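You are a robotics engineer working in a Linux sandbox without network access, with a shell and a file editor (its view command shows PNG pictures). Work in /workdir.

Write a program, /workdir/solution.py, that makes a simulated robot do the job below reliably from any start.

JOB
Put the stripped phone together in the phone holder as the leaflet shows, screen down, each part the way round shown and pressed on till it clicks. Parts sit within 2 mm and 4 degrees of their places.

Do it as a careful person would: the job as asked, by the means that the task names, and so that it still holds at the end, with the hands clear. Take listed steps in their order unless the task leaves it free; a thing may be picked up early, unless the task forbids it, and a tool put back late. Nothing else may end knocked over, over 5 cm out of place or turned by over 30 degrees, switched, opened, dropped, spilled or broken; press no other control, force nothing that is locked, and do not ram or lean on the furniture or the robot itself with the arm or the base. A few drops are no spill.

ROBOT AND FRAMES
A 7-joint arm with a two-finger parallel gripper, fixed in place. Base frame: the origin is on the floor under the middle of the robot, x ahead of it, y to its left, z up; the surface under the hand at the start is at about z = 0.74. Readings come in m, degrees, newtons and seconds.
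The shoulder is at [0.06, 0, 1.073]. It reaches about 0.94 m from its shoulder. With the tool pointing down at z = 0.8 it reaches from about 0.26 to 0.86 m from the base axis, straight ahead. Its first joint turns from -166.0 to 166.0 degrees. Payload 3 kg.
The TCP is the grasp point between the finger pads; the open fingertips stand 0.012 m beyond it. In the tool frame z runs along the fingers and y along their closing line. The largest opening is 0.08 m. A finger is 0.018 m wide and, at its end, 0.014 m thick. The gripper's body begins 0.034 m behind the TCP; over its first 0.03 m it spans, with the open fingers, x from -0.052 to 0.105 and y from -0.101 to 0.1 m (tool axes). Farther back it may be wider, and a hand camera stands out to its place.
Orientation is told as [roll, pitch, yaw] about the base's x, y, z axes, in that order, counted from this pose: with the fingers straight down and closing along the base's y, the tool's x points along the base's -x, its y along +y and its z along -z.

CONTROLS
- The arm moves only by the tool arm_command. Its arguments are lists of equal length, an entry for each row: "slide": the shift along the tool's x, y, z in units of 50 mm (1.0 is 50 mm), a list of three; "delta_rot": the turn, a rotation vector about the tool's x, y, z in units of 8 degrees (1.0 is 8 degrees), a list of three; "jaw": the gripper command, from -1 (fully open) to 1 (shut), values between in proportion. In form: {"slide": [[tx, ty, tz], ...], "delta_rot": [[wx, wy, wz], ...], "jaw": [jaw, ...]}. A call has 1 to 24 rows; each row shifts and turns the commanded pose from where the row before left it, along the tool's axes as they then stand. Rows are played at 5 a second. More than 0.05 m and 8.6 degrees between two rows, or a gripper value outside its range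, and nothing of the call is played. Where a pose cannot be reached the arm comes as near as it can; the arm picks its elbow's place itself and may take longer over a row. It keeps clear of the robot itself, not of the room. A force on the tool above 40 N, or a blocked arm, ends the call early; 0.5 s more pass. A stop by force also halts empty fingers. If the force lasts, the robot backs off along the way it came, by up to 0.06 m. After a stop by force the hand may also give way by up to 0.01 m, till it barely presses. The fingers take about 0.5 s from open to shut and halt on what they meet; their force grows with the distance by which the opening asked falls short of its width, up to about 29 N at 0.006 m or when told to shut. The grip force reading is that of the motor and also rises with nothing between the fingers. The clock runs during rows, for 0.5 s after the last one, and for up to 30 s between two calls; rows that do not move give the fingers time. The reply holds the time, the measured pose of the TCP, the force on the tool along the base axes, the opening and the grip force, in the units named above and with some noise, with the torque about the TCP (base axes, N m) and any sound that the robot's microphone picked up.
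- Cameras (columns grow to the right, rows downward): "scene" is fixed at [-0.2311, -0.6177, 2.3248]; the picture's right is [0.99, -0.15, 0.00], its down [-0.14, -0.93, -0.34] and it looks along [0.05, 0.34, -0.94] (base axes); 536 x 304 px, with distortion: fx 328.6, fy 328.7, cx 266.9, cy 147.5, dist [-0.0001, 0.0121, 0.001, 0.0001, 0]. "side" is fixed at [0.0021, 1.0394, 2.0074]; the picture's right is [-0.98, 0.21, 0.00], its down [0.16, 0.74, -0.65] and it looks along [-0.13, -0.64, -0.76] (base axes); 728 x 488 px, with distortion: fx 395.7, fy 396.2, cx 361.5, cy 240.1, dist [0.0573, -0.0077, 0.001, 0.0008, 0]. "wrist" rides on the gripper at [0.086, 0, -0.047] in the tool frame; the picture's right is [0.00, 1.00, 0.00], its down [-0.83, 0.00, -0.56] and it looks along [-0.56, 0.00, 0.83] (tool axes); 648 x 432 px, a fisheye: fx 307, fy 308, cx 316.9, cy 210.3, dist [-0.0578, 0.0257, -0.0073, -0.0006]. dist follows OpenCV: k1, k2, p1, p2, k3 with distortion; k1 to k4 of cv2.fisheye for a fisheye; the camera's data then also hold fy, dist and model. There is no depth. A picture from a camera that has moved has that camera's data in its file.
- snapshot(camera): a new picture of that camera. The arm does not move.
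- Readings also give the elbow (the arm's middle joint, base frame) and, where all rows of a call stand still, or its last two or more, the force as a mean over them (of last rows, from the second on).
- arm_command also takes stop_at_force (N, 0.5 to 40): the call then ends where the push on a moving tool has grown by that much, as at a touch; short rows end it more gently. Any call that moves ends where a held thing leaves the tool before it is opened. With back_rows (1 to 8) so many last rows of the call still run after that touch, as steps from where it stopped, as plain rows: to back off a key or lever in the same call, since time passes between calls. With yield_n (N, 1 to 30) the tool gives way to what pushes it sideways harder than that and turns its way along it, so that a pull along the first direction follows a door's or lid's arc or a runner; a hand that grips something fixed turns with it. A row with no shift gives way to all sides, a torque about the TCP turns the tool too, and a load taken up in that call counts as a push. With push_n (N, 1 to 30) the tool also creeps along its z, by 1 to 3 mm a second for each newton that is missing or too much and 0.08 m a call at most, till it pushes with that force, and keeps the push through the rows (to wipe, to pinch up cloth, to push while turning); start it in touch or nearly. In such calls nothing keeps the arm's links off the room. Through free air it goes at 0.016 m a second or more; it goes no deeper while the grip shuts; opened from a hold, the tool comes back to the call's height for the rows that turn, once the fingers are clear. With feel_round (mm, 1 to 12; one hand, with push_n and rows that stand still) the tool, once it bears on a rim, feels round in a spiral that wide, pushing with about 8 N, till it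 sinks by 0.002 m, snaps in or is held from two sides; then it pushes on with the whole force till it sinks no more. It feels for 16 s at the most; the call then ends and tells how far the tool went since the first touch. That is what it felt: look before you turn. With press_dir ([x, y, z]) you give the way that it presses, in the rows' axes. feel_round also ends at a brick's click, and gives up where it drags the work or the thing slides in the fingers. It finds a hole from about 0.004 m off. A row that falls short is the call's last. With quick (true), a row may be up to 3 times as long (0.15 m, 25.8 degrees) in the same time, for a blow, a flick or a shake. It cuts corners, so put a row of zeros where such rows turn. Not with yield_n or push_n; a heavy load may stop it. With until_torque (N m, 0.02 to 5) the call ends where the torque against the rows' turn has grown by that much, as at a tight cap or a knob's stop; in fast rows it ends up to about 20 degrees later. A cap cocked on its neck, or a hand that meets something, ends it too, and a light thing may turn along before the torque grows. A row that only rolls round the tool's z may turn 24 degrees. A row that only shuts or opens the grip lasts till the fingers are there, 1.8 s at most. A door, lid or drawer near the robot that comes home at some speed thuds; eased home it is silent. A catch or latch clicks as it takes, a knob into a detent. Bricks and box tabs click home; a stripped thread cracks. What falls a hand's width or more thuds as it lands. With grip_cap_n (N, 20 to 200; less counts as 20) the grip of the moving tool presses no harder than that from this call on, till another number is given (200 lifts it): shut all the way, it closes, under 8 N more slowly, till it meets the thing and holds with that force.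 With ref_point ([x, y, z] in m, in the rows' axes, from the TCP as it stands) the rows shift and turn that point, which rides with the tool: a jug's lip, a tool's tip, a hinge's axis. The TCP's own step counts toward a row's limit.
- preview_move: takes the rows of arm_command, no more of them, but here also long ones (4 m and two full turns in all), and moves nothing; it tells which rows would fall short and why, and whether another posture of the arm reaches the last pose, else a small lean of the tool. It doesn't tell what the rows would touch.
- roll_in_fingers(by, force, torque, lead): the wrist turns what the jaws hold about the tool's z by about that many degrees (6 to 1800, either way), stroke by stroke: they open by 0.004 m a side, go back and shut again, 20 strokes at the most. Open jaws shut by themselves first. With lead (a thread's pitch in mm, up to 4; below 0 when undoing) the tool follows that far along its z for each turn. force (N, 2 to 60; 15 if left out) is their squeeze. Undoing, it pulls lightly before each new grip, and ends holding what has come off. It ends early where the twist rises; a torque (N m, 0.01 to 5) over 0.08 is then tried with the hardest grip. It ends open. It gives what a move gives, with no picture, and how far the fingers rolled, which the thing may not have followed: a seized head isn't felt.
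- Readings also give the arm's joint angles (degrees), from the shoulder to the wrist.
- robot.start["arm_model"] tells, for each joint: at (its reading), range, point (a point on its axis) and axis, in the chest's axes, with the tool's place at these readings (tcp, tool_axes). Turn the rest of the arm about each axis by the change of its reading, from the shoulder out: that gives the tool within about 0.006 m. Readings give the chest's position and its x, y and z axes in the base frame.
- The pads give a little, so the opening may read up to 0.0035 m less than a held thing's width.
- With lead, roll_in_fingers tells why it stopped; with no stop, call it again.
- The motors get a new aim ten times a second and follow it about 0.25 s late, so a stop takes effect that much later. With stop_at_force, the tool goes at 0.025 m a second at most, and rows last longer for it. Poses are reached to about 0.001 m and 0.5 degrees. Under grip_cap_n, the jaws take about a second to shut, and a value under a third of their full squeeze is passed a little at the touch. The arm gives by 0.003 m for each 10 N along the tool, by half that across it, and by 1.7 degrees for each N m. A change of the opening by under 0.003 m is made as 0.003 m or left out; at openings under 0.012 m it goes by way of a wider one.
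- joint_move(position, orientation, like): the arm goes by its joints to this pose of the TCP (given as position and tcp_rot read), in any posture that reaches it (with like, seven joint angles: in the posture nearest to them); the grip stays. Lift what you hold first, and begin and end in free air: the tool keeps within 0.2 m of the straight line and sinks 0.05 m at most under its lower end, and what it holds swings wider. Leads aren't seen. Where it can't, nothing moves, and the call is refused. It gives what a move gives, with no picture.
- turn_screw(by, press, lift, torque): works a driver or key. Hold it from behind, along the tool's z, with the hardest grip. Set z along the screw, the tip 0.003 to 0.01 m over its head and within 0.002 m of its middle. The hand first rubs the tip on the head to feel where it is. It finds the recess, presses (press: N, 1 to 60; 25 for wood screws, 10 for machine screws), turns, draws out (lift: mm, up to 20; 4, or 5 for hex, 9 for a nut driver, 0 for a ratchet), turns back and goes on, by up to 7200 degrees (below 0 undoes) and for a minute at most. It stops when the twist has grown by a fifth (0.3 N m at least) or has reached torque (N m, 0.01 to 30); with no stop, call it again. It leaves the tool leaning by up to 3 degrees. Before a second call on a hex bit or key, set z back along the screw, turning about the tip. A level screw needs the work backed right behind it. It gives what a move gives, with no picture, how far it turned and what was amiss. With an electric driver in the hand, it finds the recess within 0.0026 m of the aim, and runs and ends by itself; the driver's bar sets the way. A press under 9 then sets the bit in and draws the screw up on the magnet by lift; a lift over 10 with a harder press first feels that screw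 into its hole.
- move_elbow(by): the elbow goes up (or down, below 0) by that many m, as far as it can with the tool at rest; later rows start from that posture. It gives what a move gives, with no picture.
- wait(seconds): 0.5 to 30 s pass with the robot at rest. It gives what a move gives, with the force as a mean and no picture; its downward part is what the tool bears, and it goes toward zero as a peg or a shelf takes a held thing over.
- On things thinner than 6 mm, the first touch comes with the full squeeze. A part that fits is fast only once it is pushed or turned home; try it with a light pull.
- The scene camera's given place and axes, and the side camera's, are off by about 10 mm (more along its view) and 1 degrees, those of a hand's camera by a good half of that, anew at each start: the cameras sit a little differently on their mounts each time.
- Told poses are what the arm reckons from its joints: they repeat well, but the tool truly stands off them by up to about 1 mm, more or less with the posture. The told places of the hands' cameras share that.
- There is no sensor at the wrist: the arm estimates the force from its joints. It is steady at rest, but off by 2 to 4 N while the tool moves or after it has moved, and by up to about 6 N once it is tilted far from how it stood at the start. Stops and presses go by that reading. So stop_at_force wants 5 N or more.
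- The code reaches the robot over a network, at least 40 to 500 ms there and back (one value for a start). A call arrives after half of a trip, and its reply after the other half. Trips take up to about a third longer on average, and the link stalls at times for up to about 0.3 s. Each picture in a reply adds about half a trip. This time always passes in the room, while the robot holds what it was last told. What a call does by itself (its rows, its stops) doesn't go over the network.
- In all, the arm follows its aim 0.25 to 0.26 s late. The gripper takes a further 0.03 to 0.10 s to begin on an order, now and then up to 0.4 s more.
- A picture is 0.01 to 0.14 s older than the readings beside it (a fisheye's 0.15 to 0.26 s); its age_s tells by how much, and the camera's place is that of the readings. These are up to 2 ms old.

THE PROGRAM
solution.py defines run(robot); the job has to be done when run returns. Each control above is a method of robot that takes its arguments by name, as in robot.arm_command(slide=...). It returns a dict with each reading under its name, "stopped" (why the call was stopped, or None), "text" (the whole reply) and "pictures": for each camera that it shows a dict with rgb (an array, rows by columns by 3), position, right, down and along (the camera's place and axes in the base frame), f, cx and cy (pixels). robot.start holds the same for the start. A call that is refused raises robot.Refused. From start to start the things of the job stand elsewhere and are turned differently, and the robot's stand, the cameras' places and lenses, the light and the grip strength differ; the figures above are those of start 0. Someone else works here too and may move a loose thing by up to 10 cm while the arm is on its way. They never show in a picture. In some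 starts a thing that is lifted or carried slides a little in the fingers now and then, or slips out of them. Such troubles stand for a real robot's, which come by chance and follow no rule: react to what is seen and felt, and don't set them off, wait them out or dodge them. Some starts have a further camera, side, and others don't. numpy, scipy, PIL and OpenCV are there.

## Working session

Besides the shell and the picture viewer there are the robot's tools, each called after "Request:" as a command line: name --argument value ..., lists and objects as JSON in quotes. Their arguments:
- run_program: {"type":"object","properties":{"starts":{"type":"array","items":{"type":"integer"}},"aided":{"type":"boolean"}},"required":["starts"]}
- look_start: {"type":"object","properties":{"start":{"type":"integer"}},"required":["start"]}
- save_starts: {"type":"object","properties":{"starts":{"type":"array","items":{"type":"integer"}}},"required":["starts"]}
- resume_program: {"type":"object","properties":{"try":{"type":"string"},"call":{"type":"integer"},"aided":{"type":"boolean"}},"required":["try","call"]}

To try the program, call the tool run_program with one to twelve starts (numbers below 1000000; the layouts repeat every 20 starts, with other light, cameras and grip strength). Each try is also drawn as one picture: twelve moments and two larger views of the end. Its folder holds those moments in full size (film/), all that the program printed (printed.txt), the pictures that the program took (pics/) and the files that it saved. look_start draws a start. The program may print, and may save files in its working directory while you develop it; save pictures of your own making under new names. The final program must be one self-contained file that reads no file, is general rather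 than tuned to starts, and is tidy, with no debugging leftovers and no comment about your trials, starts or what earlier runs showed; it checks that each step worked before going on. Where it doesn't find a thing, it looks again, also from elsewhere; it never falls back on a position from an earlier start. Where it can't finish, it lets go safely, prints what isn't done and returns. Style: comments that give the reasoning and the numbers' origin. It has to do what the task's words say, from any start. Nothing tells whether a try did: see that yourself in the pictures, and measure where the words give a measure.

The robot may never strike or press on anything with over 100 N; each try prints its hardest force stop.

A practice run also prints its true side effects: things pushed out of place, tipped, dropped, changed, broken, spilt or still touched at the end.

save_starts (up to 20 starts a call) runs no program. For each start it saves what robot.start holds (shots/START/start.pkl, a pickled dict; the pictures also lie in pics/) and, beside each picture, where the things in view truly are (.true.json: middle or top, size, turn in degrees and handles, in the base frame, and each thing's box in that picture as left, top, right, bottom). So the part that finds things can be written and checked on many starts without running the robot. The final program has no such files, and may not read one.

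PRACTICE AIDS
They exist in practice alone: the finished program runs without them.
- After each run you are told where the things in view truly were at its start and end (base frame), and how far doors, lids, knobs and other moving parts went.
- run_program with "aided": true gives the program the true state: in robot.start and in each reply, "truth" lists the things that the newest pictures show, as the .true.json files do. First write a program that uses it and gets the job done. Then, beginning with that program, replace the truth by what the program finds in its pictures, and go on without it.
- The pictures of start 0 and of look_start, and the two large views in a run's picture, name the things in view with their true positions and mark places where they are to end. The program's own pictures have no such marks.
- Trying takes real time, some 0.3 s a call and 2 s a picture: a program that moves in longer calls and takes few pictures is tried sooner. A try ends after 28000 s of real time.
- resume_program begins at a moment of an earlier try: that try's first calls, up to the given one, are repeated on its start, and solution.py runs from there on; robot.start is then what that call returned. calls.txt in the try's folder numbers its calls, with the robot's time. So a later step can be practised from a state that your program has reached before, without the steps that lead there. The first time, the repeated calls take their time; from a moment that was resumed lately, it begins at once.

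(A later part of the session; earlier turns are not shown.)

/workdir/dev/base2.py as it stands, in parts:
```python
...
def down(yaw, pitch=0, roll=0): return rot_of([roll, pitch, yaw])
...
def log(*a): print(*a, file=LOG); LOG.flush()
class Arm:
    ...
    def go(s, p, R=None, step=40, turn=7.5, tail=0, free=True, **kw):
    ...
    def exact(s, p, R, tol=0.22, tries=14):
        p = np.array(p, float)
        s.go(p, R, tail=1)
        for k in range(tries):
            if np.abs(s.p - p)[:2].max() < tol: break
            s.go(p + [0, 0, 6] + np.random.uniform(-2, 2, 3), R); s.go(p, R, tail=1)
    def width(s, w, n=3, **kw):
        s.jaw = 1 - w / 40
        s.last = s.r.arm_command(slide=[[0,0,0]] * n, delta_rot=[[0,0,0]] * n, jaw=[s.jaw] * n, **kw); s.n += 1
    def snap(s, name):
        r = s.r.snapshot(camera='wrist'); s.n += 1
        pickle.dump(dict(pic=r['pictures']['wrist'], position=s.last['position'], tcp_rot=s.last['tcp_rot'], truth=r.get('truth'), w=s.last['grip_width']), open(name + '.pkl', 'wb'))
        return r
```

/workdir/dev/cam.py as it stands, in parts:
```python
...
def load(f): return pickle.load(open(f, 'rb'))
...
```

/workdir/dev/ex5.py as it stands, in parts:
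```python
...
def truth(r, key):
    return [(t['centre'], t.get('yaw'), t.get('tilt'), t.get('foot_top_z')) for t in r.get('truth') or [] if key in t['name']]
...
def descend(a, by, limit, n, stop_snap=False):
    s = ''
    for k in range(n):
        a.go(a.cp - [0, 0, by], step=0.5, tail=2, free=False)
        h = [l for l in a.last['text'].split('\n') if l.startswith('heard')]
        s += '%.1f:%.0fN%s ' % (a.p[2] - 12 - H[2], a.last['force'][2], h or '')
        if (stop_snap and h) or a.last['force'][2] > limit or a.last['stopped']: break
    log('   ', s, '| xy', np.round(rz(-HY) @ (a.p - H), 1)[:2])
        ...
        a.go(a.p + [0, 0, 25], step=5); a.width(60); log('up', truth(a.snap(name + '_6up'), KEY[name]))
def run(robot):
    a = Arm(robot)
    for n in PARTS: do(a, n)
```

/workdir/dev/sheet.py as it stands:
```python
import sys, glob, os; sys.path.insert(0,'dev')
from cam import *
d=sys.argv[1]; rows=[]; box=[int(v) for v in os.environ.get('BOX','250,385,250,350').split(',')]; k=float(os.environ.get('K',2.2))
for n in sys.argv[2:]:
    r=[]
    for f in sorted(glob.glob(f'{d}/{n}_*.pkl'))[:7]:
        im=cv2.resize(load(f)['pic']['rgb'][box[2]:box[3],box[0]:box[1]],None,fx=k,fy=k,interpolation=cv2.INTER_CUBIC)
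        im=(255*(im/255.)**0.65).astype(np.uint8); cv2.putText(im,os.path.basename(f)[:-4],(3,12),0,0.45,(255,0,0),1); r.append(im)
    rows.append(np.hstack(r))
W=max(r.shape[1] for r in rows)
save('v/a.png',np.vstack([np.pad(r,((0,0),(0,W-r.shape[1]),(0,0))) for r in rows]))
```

```bash
cd /workdir; cat runs/008_start0/log.txt
```

```text
==== frame call 0
grip [-0.  -0.4  0. ] 0.0561 17.6
lift [ 455.6 -368.7  799.9] [([0.455, -0.368, 0.793], -65.0, 0, [0.79, 0.796])]
hover; tip at seat -5.7
    -2.6:1N -2.7:1N -3.9:1N -4.8:1N -5.3:2N -5.4:6N  | xy [-0.1 -0.2]
up [([0.578, -0.085, 0.76], -90.0, 0, [0.757, 0.763])]
==== hp call 43
grip [ 0.1  0.3 -0.1] 0.0114 19.0
lift [452.7 123.2 800.2] [([0.452, 0.123, 0.791], -87.0, 4, [0.788, 0.794])]
hover; tip at seat 0.4
    4.0:-0N 3.4:-0N 2.2:-0N 1.9:2N 1.7:5N  | xy [-53.7  17.2]
up [([0.595, -0.032, 0.764], -90.0, 0, [0.762, 0.766])]
    6.7:2N 5.7:2N 4.9:2N['heard: snap']  | xy [-54.1  17.1]
up [([0.595, -0.031, 0.763], -90.0, 0, [0.761, 0.765])]
==== ear call 88
grip [0.2 0.2 0.2] 0.0069 23.9
lift [450.4 165.3 799.3] [([0.45, 0.166, 0.789], -88.0, 0, [0.787, 0.791])]
hover; tip at seat 0.1
    3.7:1N 2.8:1N 1.9:2N 1.8:4N 1.6:6N  | xy [-53.2   0. ]
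up [([0.578, -0.032, 0.764], -90.0, 0, [0.762, 0.766])]
    6.6:1N 5.6:0N 4.7:1N['heard: snap']  | xy [-53.1  -0.2]
up [([0.578, -0.032, 0.763], -90.0, 0, [0.761, 0.765])]
==== coin call 131
grip [-0.2  0.1  0.3] 0.0097 17.8
lift [449.2 207.3 799.5] [([0.449, 0.207, 0.79], -88.0, 0, [0.788, 0.792])]
hover; tip at seat 0.0
    3.9:2N 3.2:2N 2.1:2N 1.9:4N  | xy [-53.1 -17. ]
up [([0.561, -0.032, 0.764], -90.0, 0, [0.762, 0.766])]
    6.5:1N 5.7:2N 4.7:2N['heard: snap']  | xy [-53.1 -16.5]
up [([0.561, -0.032, 0.763], -90.0, 0, [0.761, 0.765])]
==== main call 181
grip [ 0.  -0.3  0.1] 0.0524 17.1
lift [532.  192.7 799.9] [([0.532, 0.193, 0.79], -88.0, 0, [0.788, 0.792])]
hover; tip at seat -1.1
    2.7:1N 1.9:1N 1.8:3N 1.8:6N  | xy [-30.3  -0. ]
up [([0.578, -0.055, 0.764], -90.0, 0, [0.762, 0.765])]
    6.1:2N 4.8:2N 4.7:5N 4.4:6N 4.3:7N 3.8:9N 3.7:12N 3.5:14N 3.1:14N['heard: snap']  | xy [-28.    0.2]
up [([0.578, -0.055, 0.762], -90.0, 0, [0.761, 0.764])]
==== cam call 233
grip [ 0.  -0.2 -0.5] 0.0099 18.0
lift [454.   81.2 800.1] [([0.454, 0.082, 0.791], -89.0, 5, [0.788, 0.795])]
hover; tip at seat 2.5
    6.6:-1N 5.3:-0N 4.8:-1N 3.6:0N 3.5:3N 3.5:6N  | xy [-36.3  -0.2]
up [([0.578, -0.049, 0.766], -91.0, 0, [0.763, 0.769])]
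    9.4:2N 8.5:2N 7.3:2N['heard: snap']  | xy [-35.9  -0.4]
up [([0.578, -0.049, 0.765], -91.0, 0, [0.762, 0.767])]
==== chg call 283
grip [-0.1  0.1 -0.4] 0.043 17.2
lift [535.1 107.6 799.8] [([0.535, 0.108, 0.791], -88.0, 0, [0.789, 0.793])]
hover; tip at seat -0.6
    3.4:1N 2.3:1N 2.0:4N 1.9:6N  | xy [53.2  0.1]
up [([0.578, -0.138, 0.764], -90.0, 0, [0.762, 0.766])]
    6.0:-0N 5.5:0N 5.4:2N 5.3:4N 5.2:6N 3.9:8N['heard: snap']  | xy [53.5  0.4]
up [([0.578, -0.138, 0.763], -90.0, 0, [0.761, 0.765])]
==== cov call 322
grip [ 0.3 -0.4 -0. ] 0.0556 17.1
lift [624.2 190.6 799.9] [([0.625, 0.191, 0.791], -88.0, 2, [0.788, 0.793])]
hover; tip at seat 2.0
    5.5:2N 4.5:2N 3.7:2N 3.2:4N  | xy [-37.2   0.1]
up [([0.579, -0.047, 0.766], -90.0, 0, [0.764, 0.768])]
    7.4:2N 7.2:4N 7.1:6N 7.0:9N 6.9:11N 6.9:13N 6.9:13N 6.7:15N['heard: snap']  | xy [-37.8   0.7]
up [([0.578, -0.047, 0.765], -90.0, 0, [0.763, 0.767])]
==== spk call 365
grip [ 0.1  0.1 -0.6] 0.0526 18.4
lift [626.6 110.3 800. ] [([0.627, 0.111, 0.789], -88.0, 1, [0.786, 0.792])]
hover; tip at seat 2.1
    5.8:2N 4.7:2N 3.8:2N 3.3:2N 3.2:4N 3.1:6N  | xy [53.7  0.3]
up [([0.579, -0.138, 0.765], -90.0, 0, [0.762, 0.768])]
    7.9:1N 7.1:2N 7.1:3N 6.9:5N 6.8:8N 6.7:10N 5.9:11N['heard: snap']  | xy [53.3 -0.1]
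up [([0.578, -0.138, 0.764], -90.0, 0, [0.761, 0.767])]
==== bat call 407
grip [-0.2 -0.2  0.1] 0.0524 17.1
lift [ 539.3 -329.5  800. ] [([0.539, -0.329, 0.789], -65.0, 0, [0.787, 0.792])]
hover; tip at seat 0.9
    4.3:1N 3.1:1N 2.3:2N 2.2:4N 2.1:6N  | xy [15.7  0.4]
up [([0.578, -0.101, 0.764], -90.0, 0, [0.762, 0.767])]
    7.1:2N 6.8:3N 6.7:5N 6.6:7N 6.5:9N 6.4:12N 5.2:12N['heard: snap']  | xy [15.9 -0.4]
up [([0.578, -0.101, 0.763], -90.0, 0, [0.761, 0.766])]
==== shell call 446
grip [ 0.3 -0.  -0. ] 0.0592 17.5
lift [ 622.1 -290.8  799.2] [([0.622, -0.29, 0.79], -65.0, 0, [0.786, 0.794])]
hover; tip at seat 0.0
    3.8:3N 3.0:3N 2.0:2N 2.0:4N  | xy [0.3 0.1]
up [([0.578, -0.085, 0.765], -90.0, 0, [0.761, 0.769])]
    8.9:3N 8.6:4N 8.6:5N 8.5:8N 8.4:10N 8.4:12N 8.4:15N 8.3:17N 8.3:20N 8.2:22N  | xy [0.2 0.3]
up [([0.579, -0.085, 0.765], -90.0, 0, [0.761, 0.769])]
```

```bash
cd /workdir; BOX=150,490,130,350 K=0.8 python3 dev/sheet.py runs/008_start0 main chg cov spk bat shell; tail -8 runs/008_start0/calls.txt
python3 - <<'E'
s=open('/workdir/dev/ex5.py').read()
s=s[:s.index('def run(robot)')]+'''
def run(robot):
    a = Arm(robot); R = down(HY + 180)
    a.width(24, n=4)
    a.exact(H + [0, 0, 12 + 12], R, tol=0.6)
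    a.go(a.cp - [0, 0, 2], step=1)
    descend(a, 1.0, 34, 20, True)
    a.go(a.p + [0, 0, 25], step=5); a.width(60); log('up', truth(a.snap('shell_6up'), 'shell'))
'''
open('/workdir/solution.py','w').write(open('/workdir/dev/base2.py').read()+s)
E
```

```text
494 538.7 s arm_command
495 540.1 s arm_command
496 541.4 s arm_command
497 542.8 s arm_command
498 544.1 s arm_command
499 546.0 s arm_command
500 547.6 s arm_command
501 547.6 s snapshot
```

View /workdir/v/a.png

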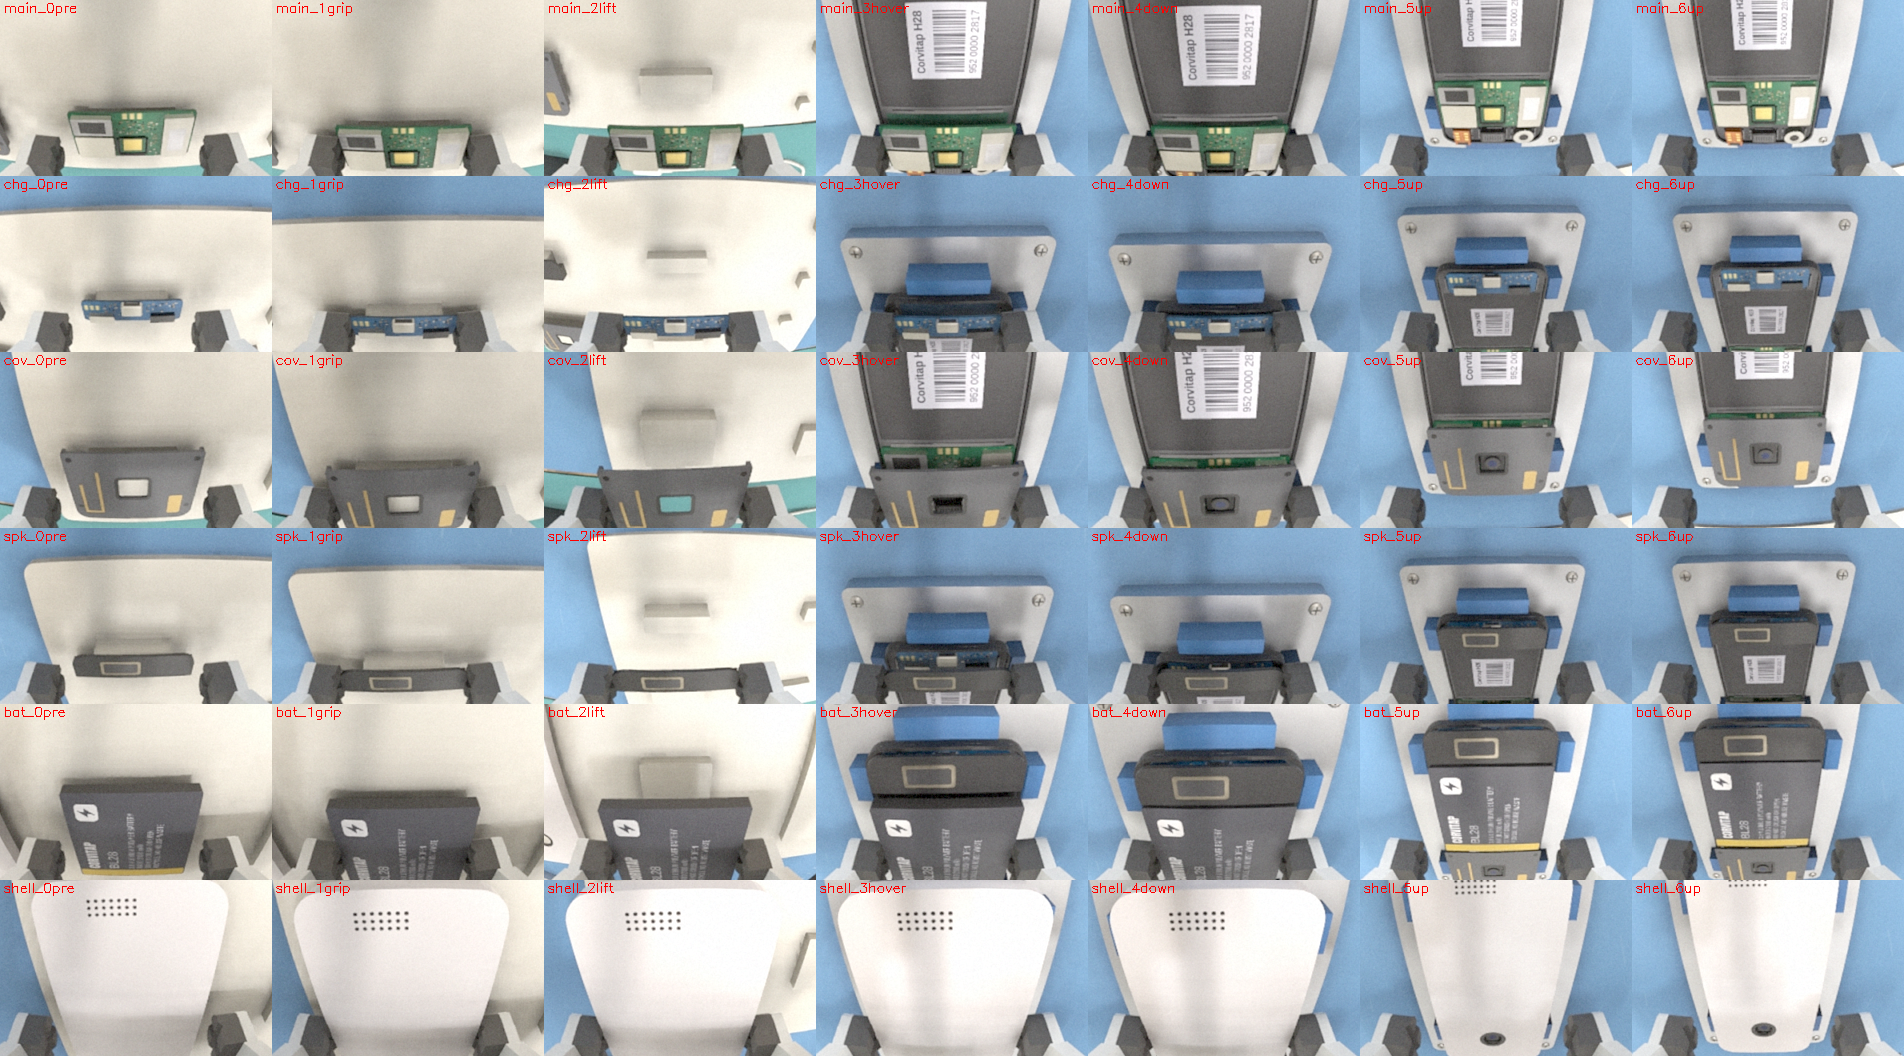

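Request:
resume_program --try "runs/008_start0" --call 500 --aided true

```text
start 0: the program ran to its end; ended at 573 s after 19 calls; force stops 0; side effects: none; picture: runs/009_start0/film.png
truly, at the start (base frame, m): phone frame middle [0.456, -0.368, 0.754], turned -65.0 degrees; coin motor middle [0.449, 0.208, 0.753], turned -88.0 degrees; grilled earpiece middle [0.451, 0.166, 0.753], turned -88.0 degrees; headphone module middle [0.452, 0.124, 0.753], turned -88.0 degrees; phone main board middle [0.532, 0.193, 0.753], turned -88.0 degrees; square camera middle [0.454, 0.082, 0.754], turned -88.0 degrees; narrow charging board middle [0.535, 0.108, 0.753], turned -88.0 degrees; inner cover middle [0.624, 0.191, 0.753], turned -88.0 degrees; long loudspeaker middle [0.627, 0.111, 0.754], turned -88.0 degrees; flat battery middle [0.539, -0.329, 0.754], turned -65.0 degrees; phone back shell middle [0.622, -0.29, 0.755], turned -65.0 degrees; large parts rest middle [0.539, -0.329, 0.749], turned -65.0 degrees; phone leaflet middle [0.849, -0.094, 0.873], turned -93.0 degrees; small parts rest middle [0.543, 0.148, 0.748], turned -88.0 degrees
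truly, at the end (base frame, m): phone frame middle [0.578, -0.085, 0.76], turned -90.0 degrees; phone main board middle [0.578, -0.055, 0.762], turned -90.0 degrees; square camera middle [0.578, -0.049, 0.765], turned -91.0 degrees; narrow charging board middle [0.578, -0.138, 0.763], turned -90.0 degrees; inner cover middle [0.578, -0.048, 0.765], turned -90.0 degrees; long loudspeaker middle [0.578, -0.139, 0.764], turned -90.0 degrees; flat battery middle [0.578, -0.101, 0.763], turned -90.0 degrees; phone back shell middle [0.578, -0.085, 0.764], turned -90.0 degrees; small parts rest middle [0.543, 0.148, 0.748], turned -88.0 degrees; large parts rest middle [0.539, -0.329, 0.749], turned -65.0 degrees; phone leaflet middle [0.849, -0.094, 0.873], turned -93.0 degrees; small plug middle [0.553, 0.285, 0.744], turned -90.0 degrees; worn thumb stick middle [0.648, -0.495, 0.753], turned -90.0 degrees; blue phone middle [0.696, 0.33, 0.769], turned -90.0 degrees; charging lead middle [0.454, 0.335, 0.742]
```

```bash
cd /workdir; cat runs/009*/log.txt
```

```text
    8.9:1N 8.8:4N 8.8:4N 8.7:6N 8.6:9N 8.6:11N 8.5:13N 8.4:16N 8.4:18N 8.2:20N 8.1:23N 8.0:24N 7.1:26N['heard: snap']  | xy [0.1 0.5]
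up [([0.578, -0.085, 0.764], -90.0, 0, [0.76, 0.768])]
```

```bash
cd /workdir; cat > dev/layouts.py <<'E'
import pickle, json, numpy as np
OFF={'coin motor':(-63,-92),'grilled earpiece':(-21,-92),'headphone module':(21,-92),'square camera':(63,-92),'phone main board':(-45,-9.5),'narrow charging board':(40,-9.5),'inner cover':(-40,82.5),'long loudspeaker':(40,82.5),'small parts rest':(0,0)}
OFFL={'phone frame':(0,-91.5),'flat battery':(0,0),'phone back shell':(0,91.5),'large parts rest':(0,0)}
def r2(y): y=np.radians(y); return np.array([[np.cos(y),-np.sin(y)],[np.sin(y),np.cos(y)]])
def layout(i):
    T={}
    for c in ['scene','wrist','side']:
        for t in json.load(open(f'/workdir/shots/{i}/pics/000_{c}.true.json'))['things']:
            if 'size' in t: T[t['name']]=t
    out={}
    for O in (OFF,OFFL):
        c=[(np.array(T[n]['centre'][:2])*1e3-r2(T[n]['yaw'])@O[n],T[n]['yaw']) for n in O if n in T]
        if c:
            y=c[0][1]; m=np.mean([a for a,_ in c],0)
            for n in O: out[n]=(*(m+r2(y)@O[n]),y)
    return out,T
if __name__=='__main__':
  for i in range(20):
    L,T=layout(i); s=pickle.load(open(f'/workdir/shots/{i}/start.pkl','rb'))
    sh=np.array(s['arm_model']['point'][0][:2])*1e3
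    f=lambda n:'%3.0f/%3.0f'%(np.hypot(*(np.array(L[n][:2])-sh)),(np.degrees(np.arctan2(L[n][1]-sh[1],L[n][0]-sh[0]))-L[n][2]-90)) if n in L else '  -    '
    print('%2d'%i,sh,' '.join(n.split()[-1][:5]+' '+f(n) for n in ('inner cover','long loudspeaker','phone main board','narrow charging board','square camera','phone back shell','phone frame')), [round(L[n][2]) for n in ('small parts rest','large parts rest') if n in L])
E
python3 dev/layouts.py
```

```text
 0 [60.  0.] cover 596/ 17 louds 578/  9 board 510/ 20 board 487/ 11 camer 402/ 10 shell 632/-52 frame 540/-68 [-88, -65]
 1 [60.  0.] cover 731/ 27 louds 698/ 21 board 652/ 31 board 613/ 24 camer 529/ 25 shell 683/-26 frame 524/-34 [-50, -36]
 2 [60.  0.] cover 653/ 14 louds 638/  7 board 566/ 17 board 547/  9 camer 462/  7 shell 649/ -5 frame 467/ -7 [-35, -65]
 3 [60.  0.] cover 675/  9 louds 667/  2 board 585/ 11 board 575/  3 camer 492/  1 shell 695/-23 frame 530/-30 [-35, -44]
 4 [60.  0.] cover 642/  7 louds 637/ -0 board 551/  9 board 545/ -0 camer 463/ -3 shell 707/-17 frame 535/-23 [-33, -54]
 5 [60.  0.] cover 790/ 32 louds 751/ 27 board 717/ 36 board 670/ 31 camer 588/ 33 shell 731/  5 frame 549/  7 [-57, -68]
 6 [60.  0.] cover 641/ 29 louds 606/ 22 board 565/ 34 board 522/ 26 camer 438/ 28 shell 596/-17 frame 425/-25 [-52, -45]
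 7 [60.  0.] cover 666/ 25 louds 635/ 19 board 586/ 30 board 549/ 22 camer 464/ 23 shell 693/-22 frame 527/-29 [-51, -47]
 8 [60.  0.] cover 606/ 15 louds 591/  7 board 519/ 18 board 500/  9 camer 415/  7 shell 646/-23 frame 483/-31 [-42, -56]
 9 [60.  0.] cover 757/ 31 louds 720/ 25 board 682/ 35 board 637/ 29 camer 554/ 31 shell 803/ -9 frame 623/-12 [-61, -53]
10 [60.  0.] cover 730/ 26 louds 698/ 21 board 651/ 30 board 613/ 24 camer 528/ 25 shell 743/-34 frame 601/-44 [-60, -32]
11 [60.  0.] cover 645/ 16 louds 627/  9 board 559/ 20 board 537/ 11 camer 452/ 10 shell 611/-15 frame 437/-21 [-32, -44]
12 [60.  0.] cover 637/ 14 louds 623/  6 board 550/ 16 board 532/  7 camer 447/  6 shell 696/-39 frame 566/-51 [-37, -23]
13 [60.  0.] cover 849/ 30 louds 812/ 25 board 773/ 33 board 730/ 28 camer 646/ 30 shell 734/ 13 frame 557/ 17 [-48, -68]
14 [60.  0.] cover 637/ 23 louds 610/ 16 board 555/ 27 board 522/ 19 camer 436/ 20 shell 735/-30 frame 584/-39 [-53, -39]
15 [60.  0.] cover 682/ 35 louds 639/ 29 board 612/ 40 board 560/ 34 camer 480/ 37 shell 577/  4 frame 395/  6 [-50, -63]
16 [60.  0.] cover 737/ 32 louds 697/ 27 board 663/ 37 board 616/ 30 camer 534/ 33 shell 678/-19 frame 508/-26 [-53, -40]
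17 [60.  0.] cover 854/ 27 louds 820/ 22 board 776/ 31 board 736/ 25 camer 652/ 26 shell 732/ 16 frame 558/ 21 [-46, -71]
18 [60.  0.] cover 749/ 18 louds 728/ 12 board 663/ 21 board 639/ 13 camer 553/ 13 shell 800/-13 frame 623/-16 [-39, -45]
19 [60.  0.] cover 748/ 25 louds 718/ 19 board 668/ 28 board 632/ 22 camer 547/ 23 shell 746/-26 frame 586/-33 [-56, -37]
```

```bash
cd /workdir; ls; ls dev runs; cat dev/cam.py; cat dev/fit.py
```

```text
dev
pics
runs
shots
solution.py
start0
v
dev:
base.py
base2.py
cam.py
ex1.py
ex2.py
ex3.py
ex4.py
ex5.py
fit.py
layouts.py
sheet.py

runs:
002_start0
003_start0
004_start0
005_start0
006_start0
007_start0
008_start0
009_start0
import numpy as np, cv2, pickle
def project(pic, P):
    P = np.asarray(P, float)
    d = P - pic['position']
    x, y, z = d @ pic['right'], d @ pic['down'], d @ pic['along']
    k = pic['dist']
    if pic['model'] == 'fisheye':
        r = np.hypot(x, y); th = np.arctan2(r, z); t2 = th * th
        s = th * (1 + t2 * (k[0] + t2 * (k[1] + t2 * (k[2] + t2 * k[3])))) / np.maximum(r, 1e-12)
        u, v = x * s, y * s
    else:
        a, b = x / z, y / z; r2 = a * a + b * b
        g = 1 + r2 * (k[0] + r2 * (k[1] + r2 * k[4]))
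        u = a * g + 2 * k[2] * a * b + k[3] * (r2 + 2 * a * a); v = b * g + k[2] * (r2 + 2 * b * b) + 2 * k[3] * a * b
    return np.stack([pic['f'] * u + pic['cx'], pic['fy'] * v + pic['cy']], -1)
def ortho(pic, c, ex, ey, w, h, res, interp=cv2.INTER_CUBIC):
    u = (np.arange(int(w / res)) - (int(w / res) - 1) / 2) * res; v = (np.arange(int(h / res)) - (int(h / res) - 1) / 2) * res
    P = np.asarray(c) + u[None, :, None] * np.asarray(ex) + v[:, None, None] * np.asarray(ey)
    m = project(pic, P).astype(np.float32)
    return cv2.remap(pic['rgb'], m[..., 0], m[..., 1], interp)
def load(f): return pickle.load(open(f, 'rb'))
def save(f, im): cv2.imwrite(f, cv2.cvtColor(im, cv2.COLOR_RGB2BGR))
"""dev tools: edge measurement + bundle adjustment (mm for models, m for world)"""
import numpy as np, cv2, pickle
from scipy.spatial.transform import Rotation as Rot
from scipy.optimize import least_squares
from scipy.ndimage import gaussian_filter1d
from cam import project, load, save, ortho
R0 = np.diag([-1.0, 1.0, -1.0])
def rot_of(rpy): return Rot.from_euler('xyz', rpy, degrees=True).as_matrix() @ R0
def corrected(pic, cal, dp=(0,0,0), dr=(0,0,0)):
    """cal: shift (mm) and turn (deg) in the told camera axes"""
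    A = np.stack([pic['right'], pic['down'], pic['along']], 1)
    U, _, Vt = np.linalg.svd(A); A = U @ Vt
    B = Rot.from_rotvec(np.radians(dr)).as_matrix() @ A @ Rot.from_rotvec(np.radians(cal[3:6])).as_matrix()
    q = dict(pic); q['position'] = pic['position'] + A @ np.asarray(cal[:3]) * 1e-3 + np.asarray(dp) * 1e-3
    q['right'], q['down'], q['along'] = B.T
    return q
def ring(cx, cy, w, h, r, counts=None, step=1.0, sides='NESW'):
    """points, normals of a rounded rectangle; counts fixes the number of samples"""
    if counts is None:
        counts = (int(max(0, (w - 2 * max(r, 0.7)) / step + 0.999)), int(max(0, (h - 2 * max(r, 0.7)) / step + 0.999)), int(r * 1.57 / step + 0.5) if r > 1.5 else 0)
    nw, nh, nr = counts; P, N = [], []; m = max(r, 0.7)
    tw = ((np.arange(nw) + 0.5) / max(nw, 1) - 0.5) * (w - 2 * m); th = ((np.arange(nh) + 0.5) / max(nh, 1) - 0.5) * (h - 2 * m)
    for s, c in ((1, 'N'), (-1, 'S')):
        if c in sides: P += [(cx + t, cy + s * h / 2) for t in tw]; N += [(0, s)] * nw
    for s, c in ((1, 'E'), (-1, 'W')):
        if c in sides: P += [(cx + s * w / 2, cy + t) for t in th]; N += [(s, 0)] * nh
    for k in range(4 * nr):
        a = (k + 0.5) / nr * np.pi / 2; n = np.array([np.cos(a), np.sin(a)])
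        if ('E' if n[0] > 0 else 'W') in sides and ('N' if n[1] > 0 else 'S') in sides:
            P.append(np.array([cx, cy]) + np.sign(n) * [w / 2 - r, h / 2 - r] + r * n); N.append(n)
    return np.array(P, float).reshape(-1, 2), np.array(N, float).reshape(-1, 2), counts
def pose_R(yaw): return Rot.from_euler('z', yaw, degrees=True).as_matrix()
def measure(pic, P, T, N, D, reach):
    u = project(pic, P); t = project(pic, P + 1e-4 * T) - u; t /= np.linalg.norm(t, axis=1, keepdims=True)
    m = np.stack([-t[:, 1], t[:, 0]], 1); m *= np.sign(np.sum(m * (project(pic, P + 1e-4 * N) - u), 1))[:, None]
    s = np.arange(-reach - 2, reach + 2.01, 0.25)
    img = pic['rgb'].astype(np.float32); prof = 0
    for k in (-1, 0, 1):
        q = (u[:, None] + s[None, :, None] * m[:, None] + k * t[:, None]).astype(np.float32)
        prof = prof + cv2.remap(img, q[..., 0], q[..., 1], cv2.INTER_CUBIC) / 3
    D = D / np.linalg.norm(D, axis=1, keepdims=True)
    g = gaussian_filter1d(np.einsum('nsc,nc->ns', prof, D), 2.4, axis=1, order=1, mode='nearest') * 4
    inner = g[:, 8:-8]; i = np.argmax(inner, 1) + 8; r = np.arange(len(u))
    a, b, c = g[r, i - 1], g[r, i], g[r, i + 1]
    ok = (b >= a) & (b >= c) & (b > 4)
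    off = s[i] + 0.25 * 0.5 * (a - c) / np.minimum(a - 2 * b + c, -1e-6)
    ok &= (u[:, 0] > 5) & (u[:, 0] < 642) & (u[:, 1] > 5) & (u[:, 1] < 426) & (np.hypot(u[:, 0] - 317, u[:, 1] - 210) < 300)
    off = np.where(ok, off, 0)
    return u + off[:, None] * m, m, ok * np.minimum(1, b / 15), off
def bundle(views, objs, cal, free_cal=True, view_sig=(0.3, 0.03), reaches=(5, 3, 2, 1.5, 1.5), verbose=True, finger_mask=True):
    """objs: name -> dict(pose=[x,y,z(m),yaw], shapes=[dict(n,g=[cx,cy,w,h,r,z,low],D,free,sides)], views=[idx], free_pose)"""
    V = np.zeros((len(views), 6)); cal = np.array(cal, float); bloom = np.zeros(1)
    for o in objs.values():
        o['pose'] = np.array(o['pose'], float)
        for s in o['shapes']: s['g'] = np.array(s['g'], float); s['counts'] = ring(*s['g'][:5])[2]
    slots = [(cal, i, 0, 5 if i < 3 else 1) for i in range(6) if free_cal] + [(bloom, 0, 0, 0.5)]
    slots += [(V[k], i, 0, view_sig[i // 3]) for k in range(len(views)) for i in range(6) if view_sig[i // 3] > 0]
    for o in objs.values():
        slots += [(o['pose'], i, o['pose'][i], 20) for i in o.get('free_pose', range(4))]
        for s in o['shapes']: slots += [(s['g'], i, s['g'][i], 3) for i in s.get('free', ())]
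    def geom(o):
        P, N, D, L, I = [], [], [], [], []
        for j, s in enumerate(o['shapes']):
            g = s['g']; r = g[2] / 2 if s.get('round') else g[4]
            p, n, _ = ring(g[0], g[1], g[2], g[2] if s.get('round') else g[3], r, s['counts'], sides=s.get('sides', 'NESW'))
            P.append(np.c_[p, np.full(len(p), g[5])]); N.append(np.c_[n, np.zeros(len(p))]); D += [s['D']] * len(p); I += [j] * len(p)
            L += [g[6] if len(g) > 6 else g[5]] * len(p)
        R = pose_R(o['pose'][3]); P = np.vstack(P); Q = P.copy(); Q[:, 2] = L
        return (P @ R.T + o['pose'][:3]) * 1e-3, (Q @ R.T + o['pose'][:3]) * 1e-3, np.vstack(N) @ R.T, np.array(D, float), np.array(I)
    for reach in reaches:
        obs = []
        for name, o in objs.items():
            P, Q, N, D, I = geom(o)
            for k in o['views']:
                pic = corrected(views[k], cal, V[k, :3], V[k, 3:])
                near = np.sum(N * (pic['position'] - P), 1) > 0
                X = np.where(near[:, None], Q, P)
                q, m, w, off = measure(pic, X, np.cross([0, 0, 1], N), N, D, reach)
                mode = np.array([o['shapes'][j].get('only', '') for j in I])
                w = w * ~((mode == 'far') & near) * ~((mode == 'near') & ~near)
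                if finger_mask: w = w * ~((q[:, 1] > 290) & (np.abs(q[:, 0] - 317) > 100)) * (q[:, 1] < 390)
                obs.append((name, k, near, q, m, w, np.sign(D.sum(1)), I))
        def res(x, split=False):
            for (arr, i, _, _), v in zip(slots, x): arr[i] = v
            G = {n: geom(o) for n, o in objs.items()}
            pics = [corrected(v, cal, V[k, :3], V[k, 3:]) for k, v in enumerate(views)]
            out = []
            for name, k, near, q, m, w, sg, I in obs:
                P, Q = G[name][:2]
                out.append((np.sum((project(pics[k], np.where(near[:, None], Q, P)) - q) * m, 1) - bloom[0] * sg) * w)
            if split: return out
            return np.concatenate(out)
        x = np.array([a[i] for a, i, _, _ in slots]); x0 = np.array([s[2] for s in slots]); sg0 = np.array([s[3] for s in slots])
        r = res(x); J = np.stack([(res(x + 1e-3 * e) - r) / 1e-3 for e in np.eye(len(x))], 1)
        dx = np.zeros(len(x))
        for it in range(12):
            rr = r + J @ dx; c = max(0.25, reach / 2 * 0.6 ** it); W = 1 / (1 + (rr / c) ** 2) / 0.5 ** 2
            H = J.T @ (J * W[:, None]) + np.diag(1 / sg0 ** 2)
            dx = -np.linalg.solve(H, J.T @ (W * r) + (x - x0) / sg0 ** 2)
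        r = res(x + dx)
    if verbose:
        np.set_printoptions(precision=2, suppress=True, linewidth=160)
        print('cal', cal, 'bloom', bloom, 'med', np.median(np.abs(r[r != 0])))
        out = res(x + dx, True)
        for n, o in objs.items():
            print(n, o['pose'])
            for j, s in enumerate(o['shapes']):
                rr = np.concatenate([e[(ob[7] == j) & (ob[5] > 0)] for e, ob in zip(out, obs) if ob[0] == n])
                print('   %-10s' % s['n'], s['g'], len(rr), 'med %.2f' % np.median(np.abs(rr)) if len(rr) else '')
    return cal, V
def mosaic(views, cal, V, idx, pose, z, w, h, res=0.1, c=(0, 0)):
    R = pose_R(pose[3]); acc = []
    for k in idx:
        pic = corrected(views[k], cal, V[k, :3], V[k, 3:])
        acc.append(ortho(pic, (np.array(pose[:3]) + R @ [c[0], c[1], z]) * 1e-3, R[:, 0], -R[:, 1], w * 1e-3, h * 1e-3, res * 1e-3).astype(np.float32))
    return acc
def grid(im, res, c=(0, 0), every=10):
    im = np.ascontiguousarray(np.clip(im, 0, 255).astype(np.uint8)); h, w = im.shape[:2]
    for v in range(-200, 201):
        x = int(round((v - c[0]) / res + (w - 1) / 2)); y = int(round(-(v - c[1]) / res + (h - 1) / 2)); L = 14 if v % every == 0 else 9 if v % 5 == 0 else 4
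        if 0 <= x < w:
            cv2.line(im, (x, 0), (x, L), (255, 0, 0), 1)
            if v % every == 0: cv2.putText(im, str(v), (x - 10, 28), 0, 0.45, (255, 0, 0), 1)
        if 0 <= y < h:
            cv2.line(im, (0, y), (L, y), (255, 0, 0), 1)
            if v % every == 0: cv2.putText(im, str(v), (16, y + 5), 0, 0.45, (255, 0, 0), 1)
    return im
```

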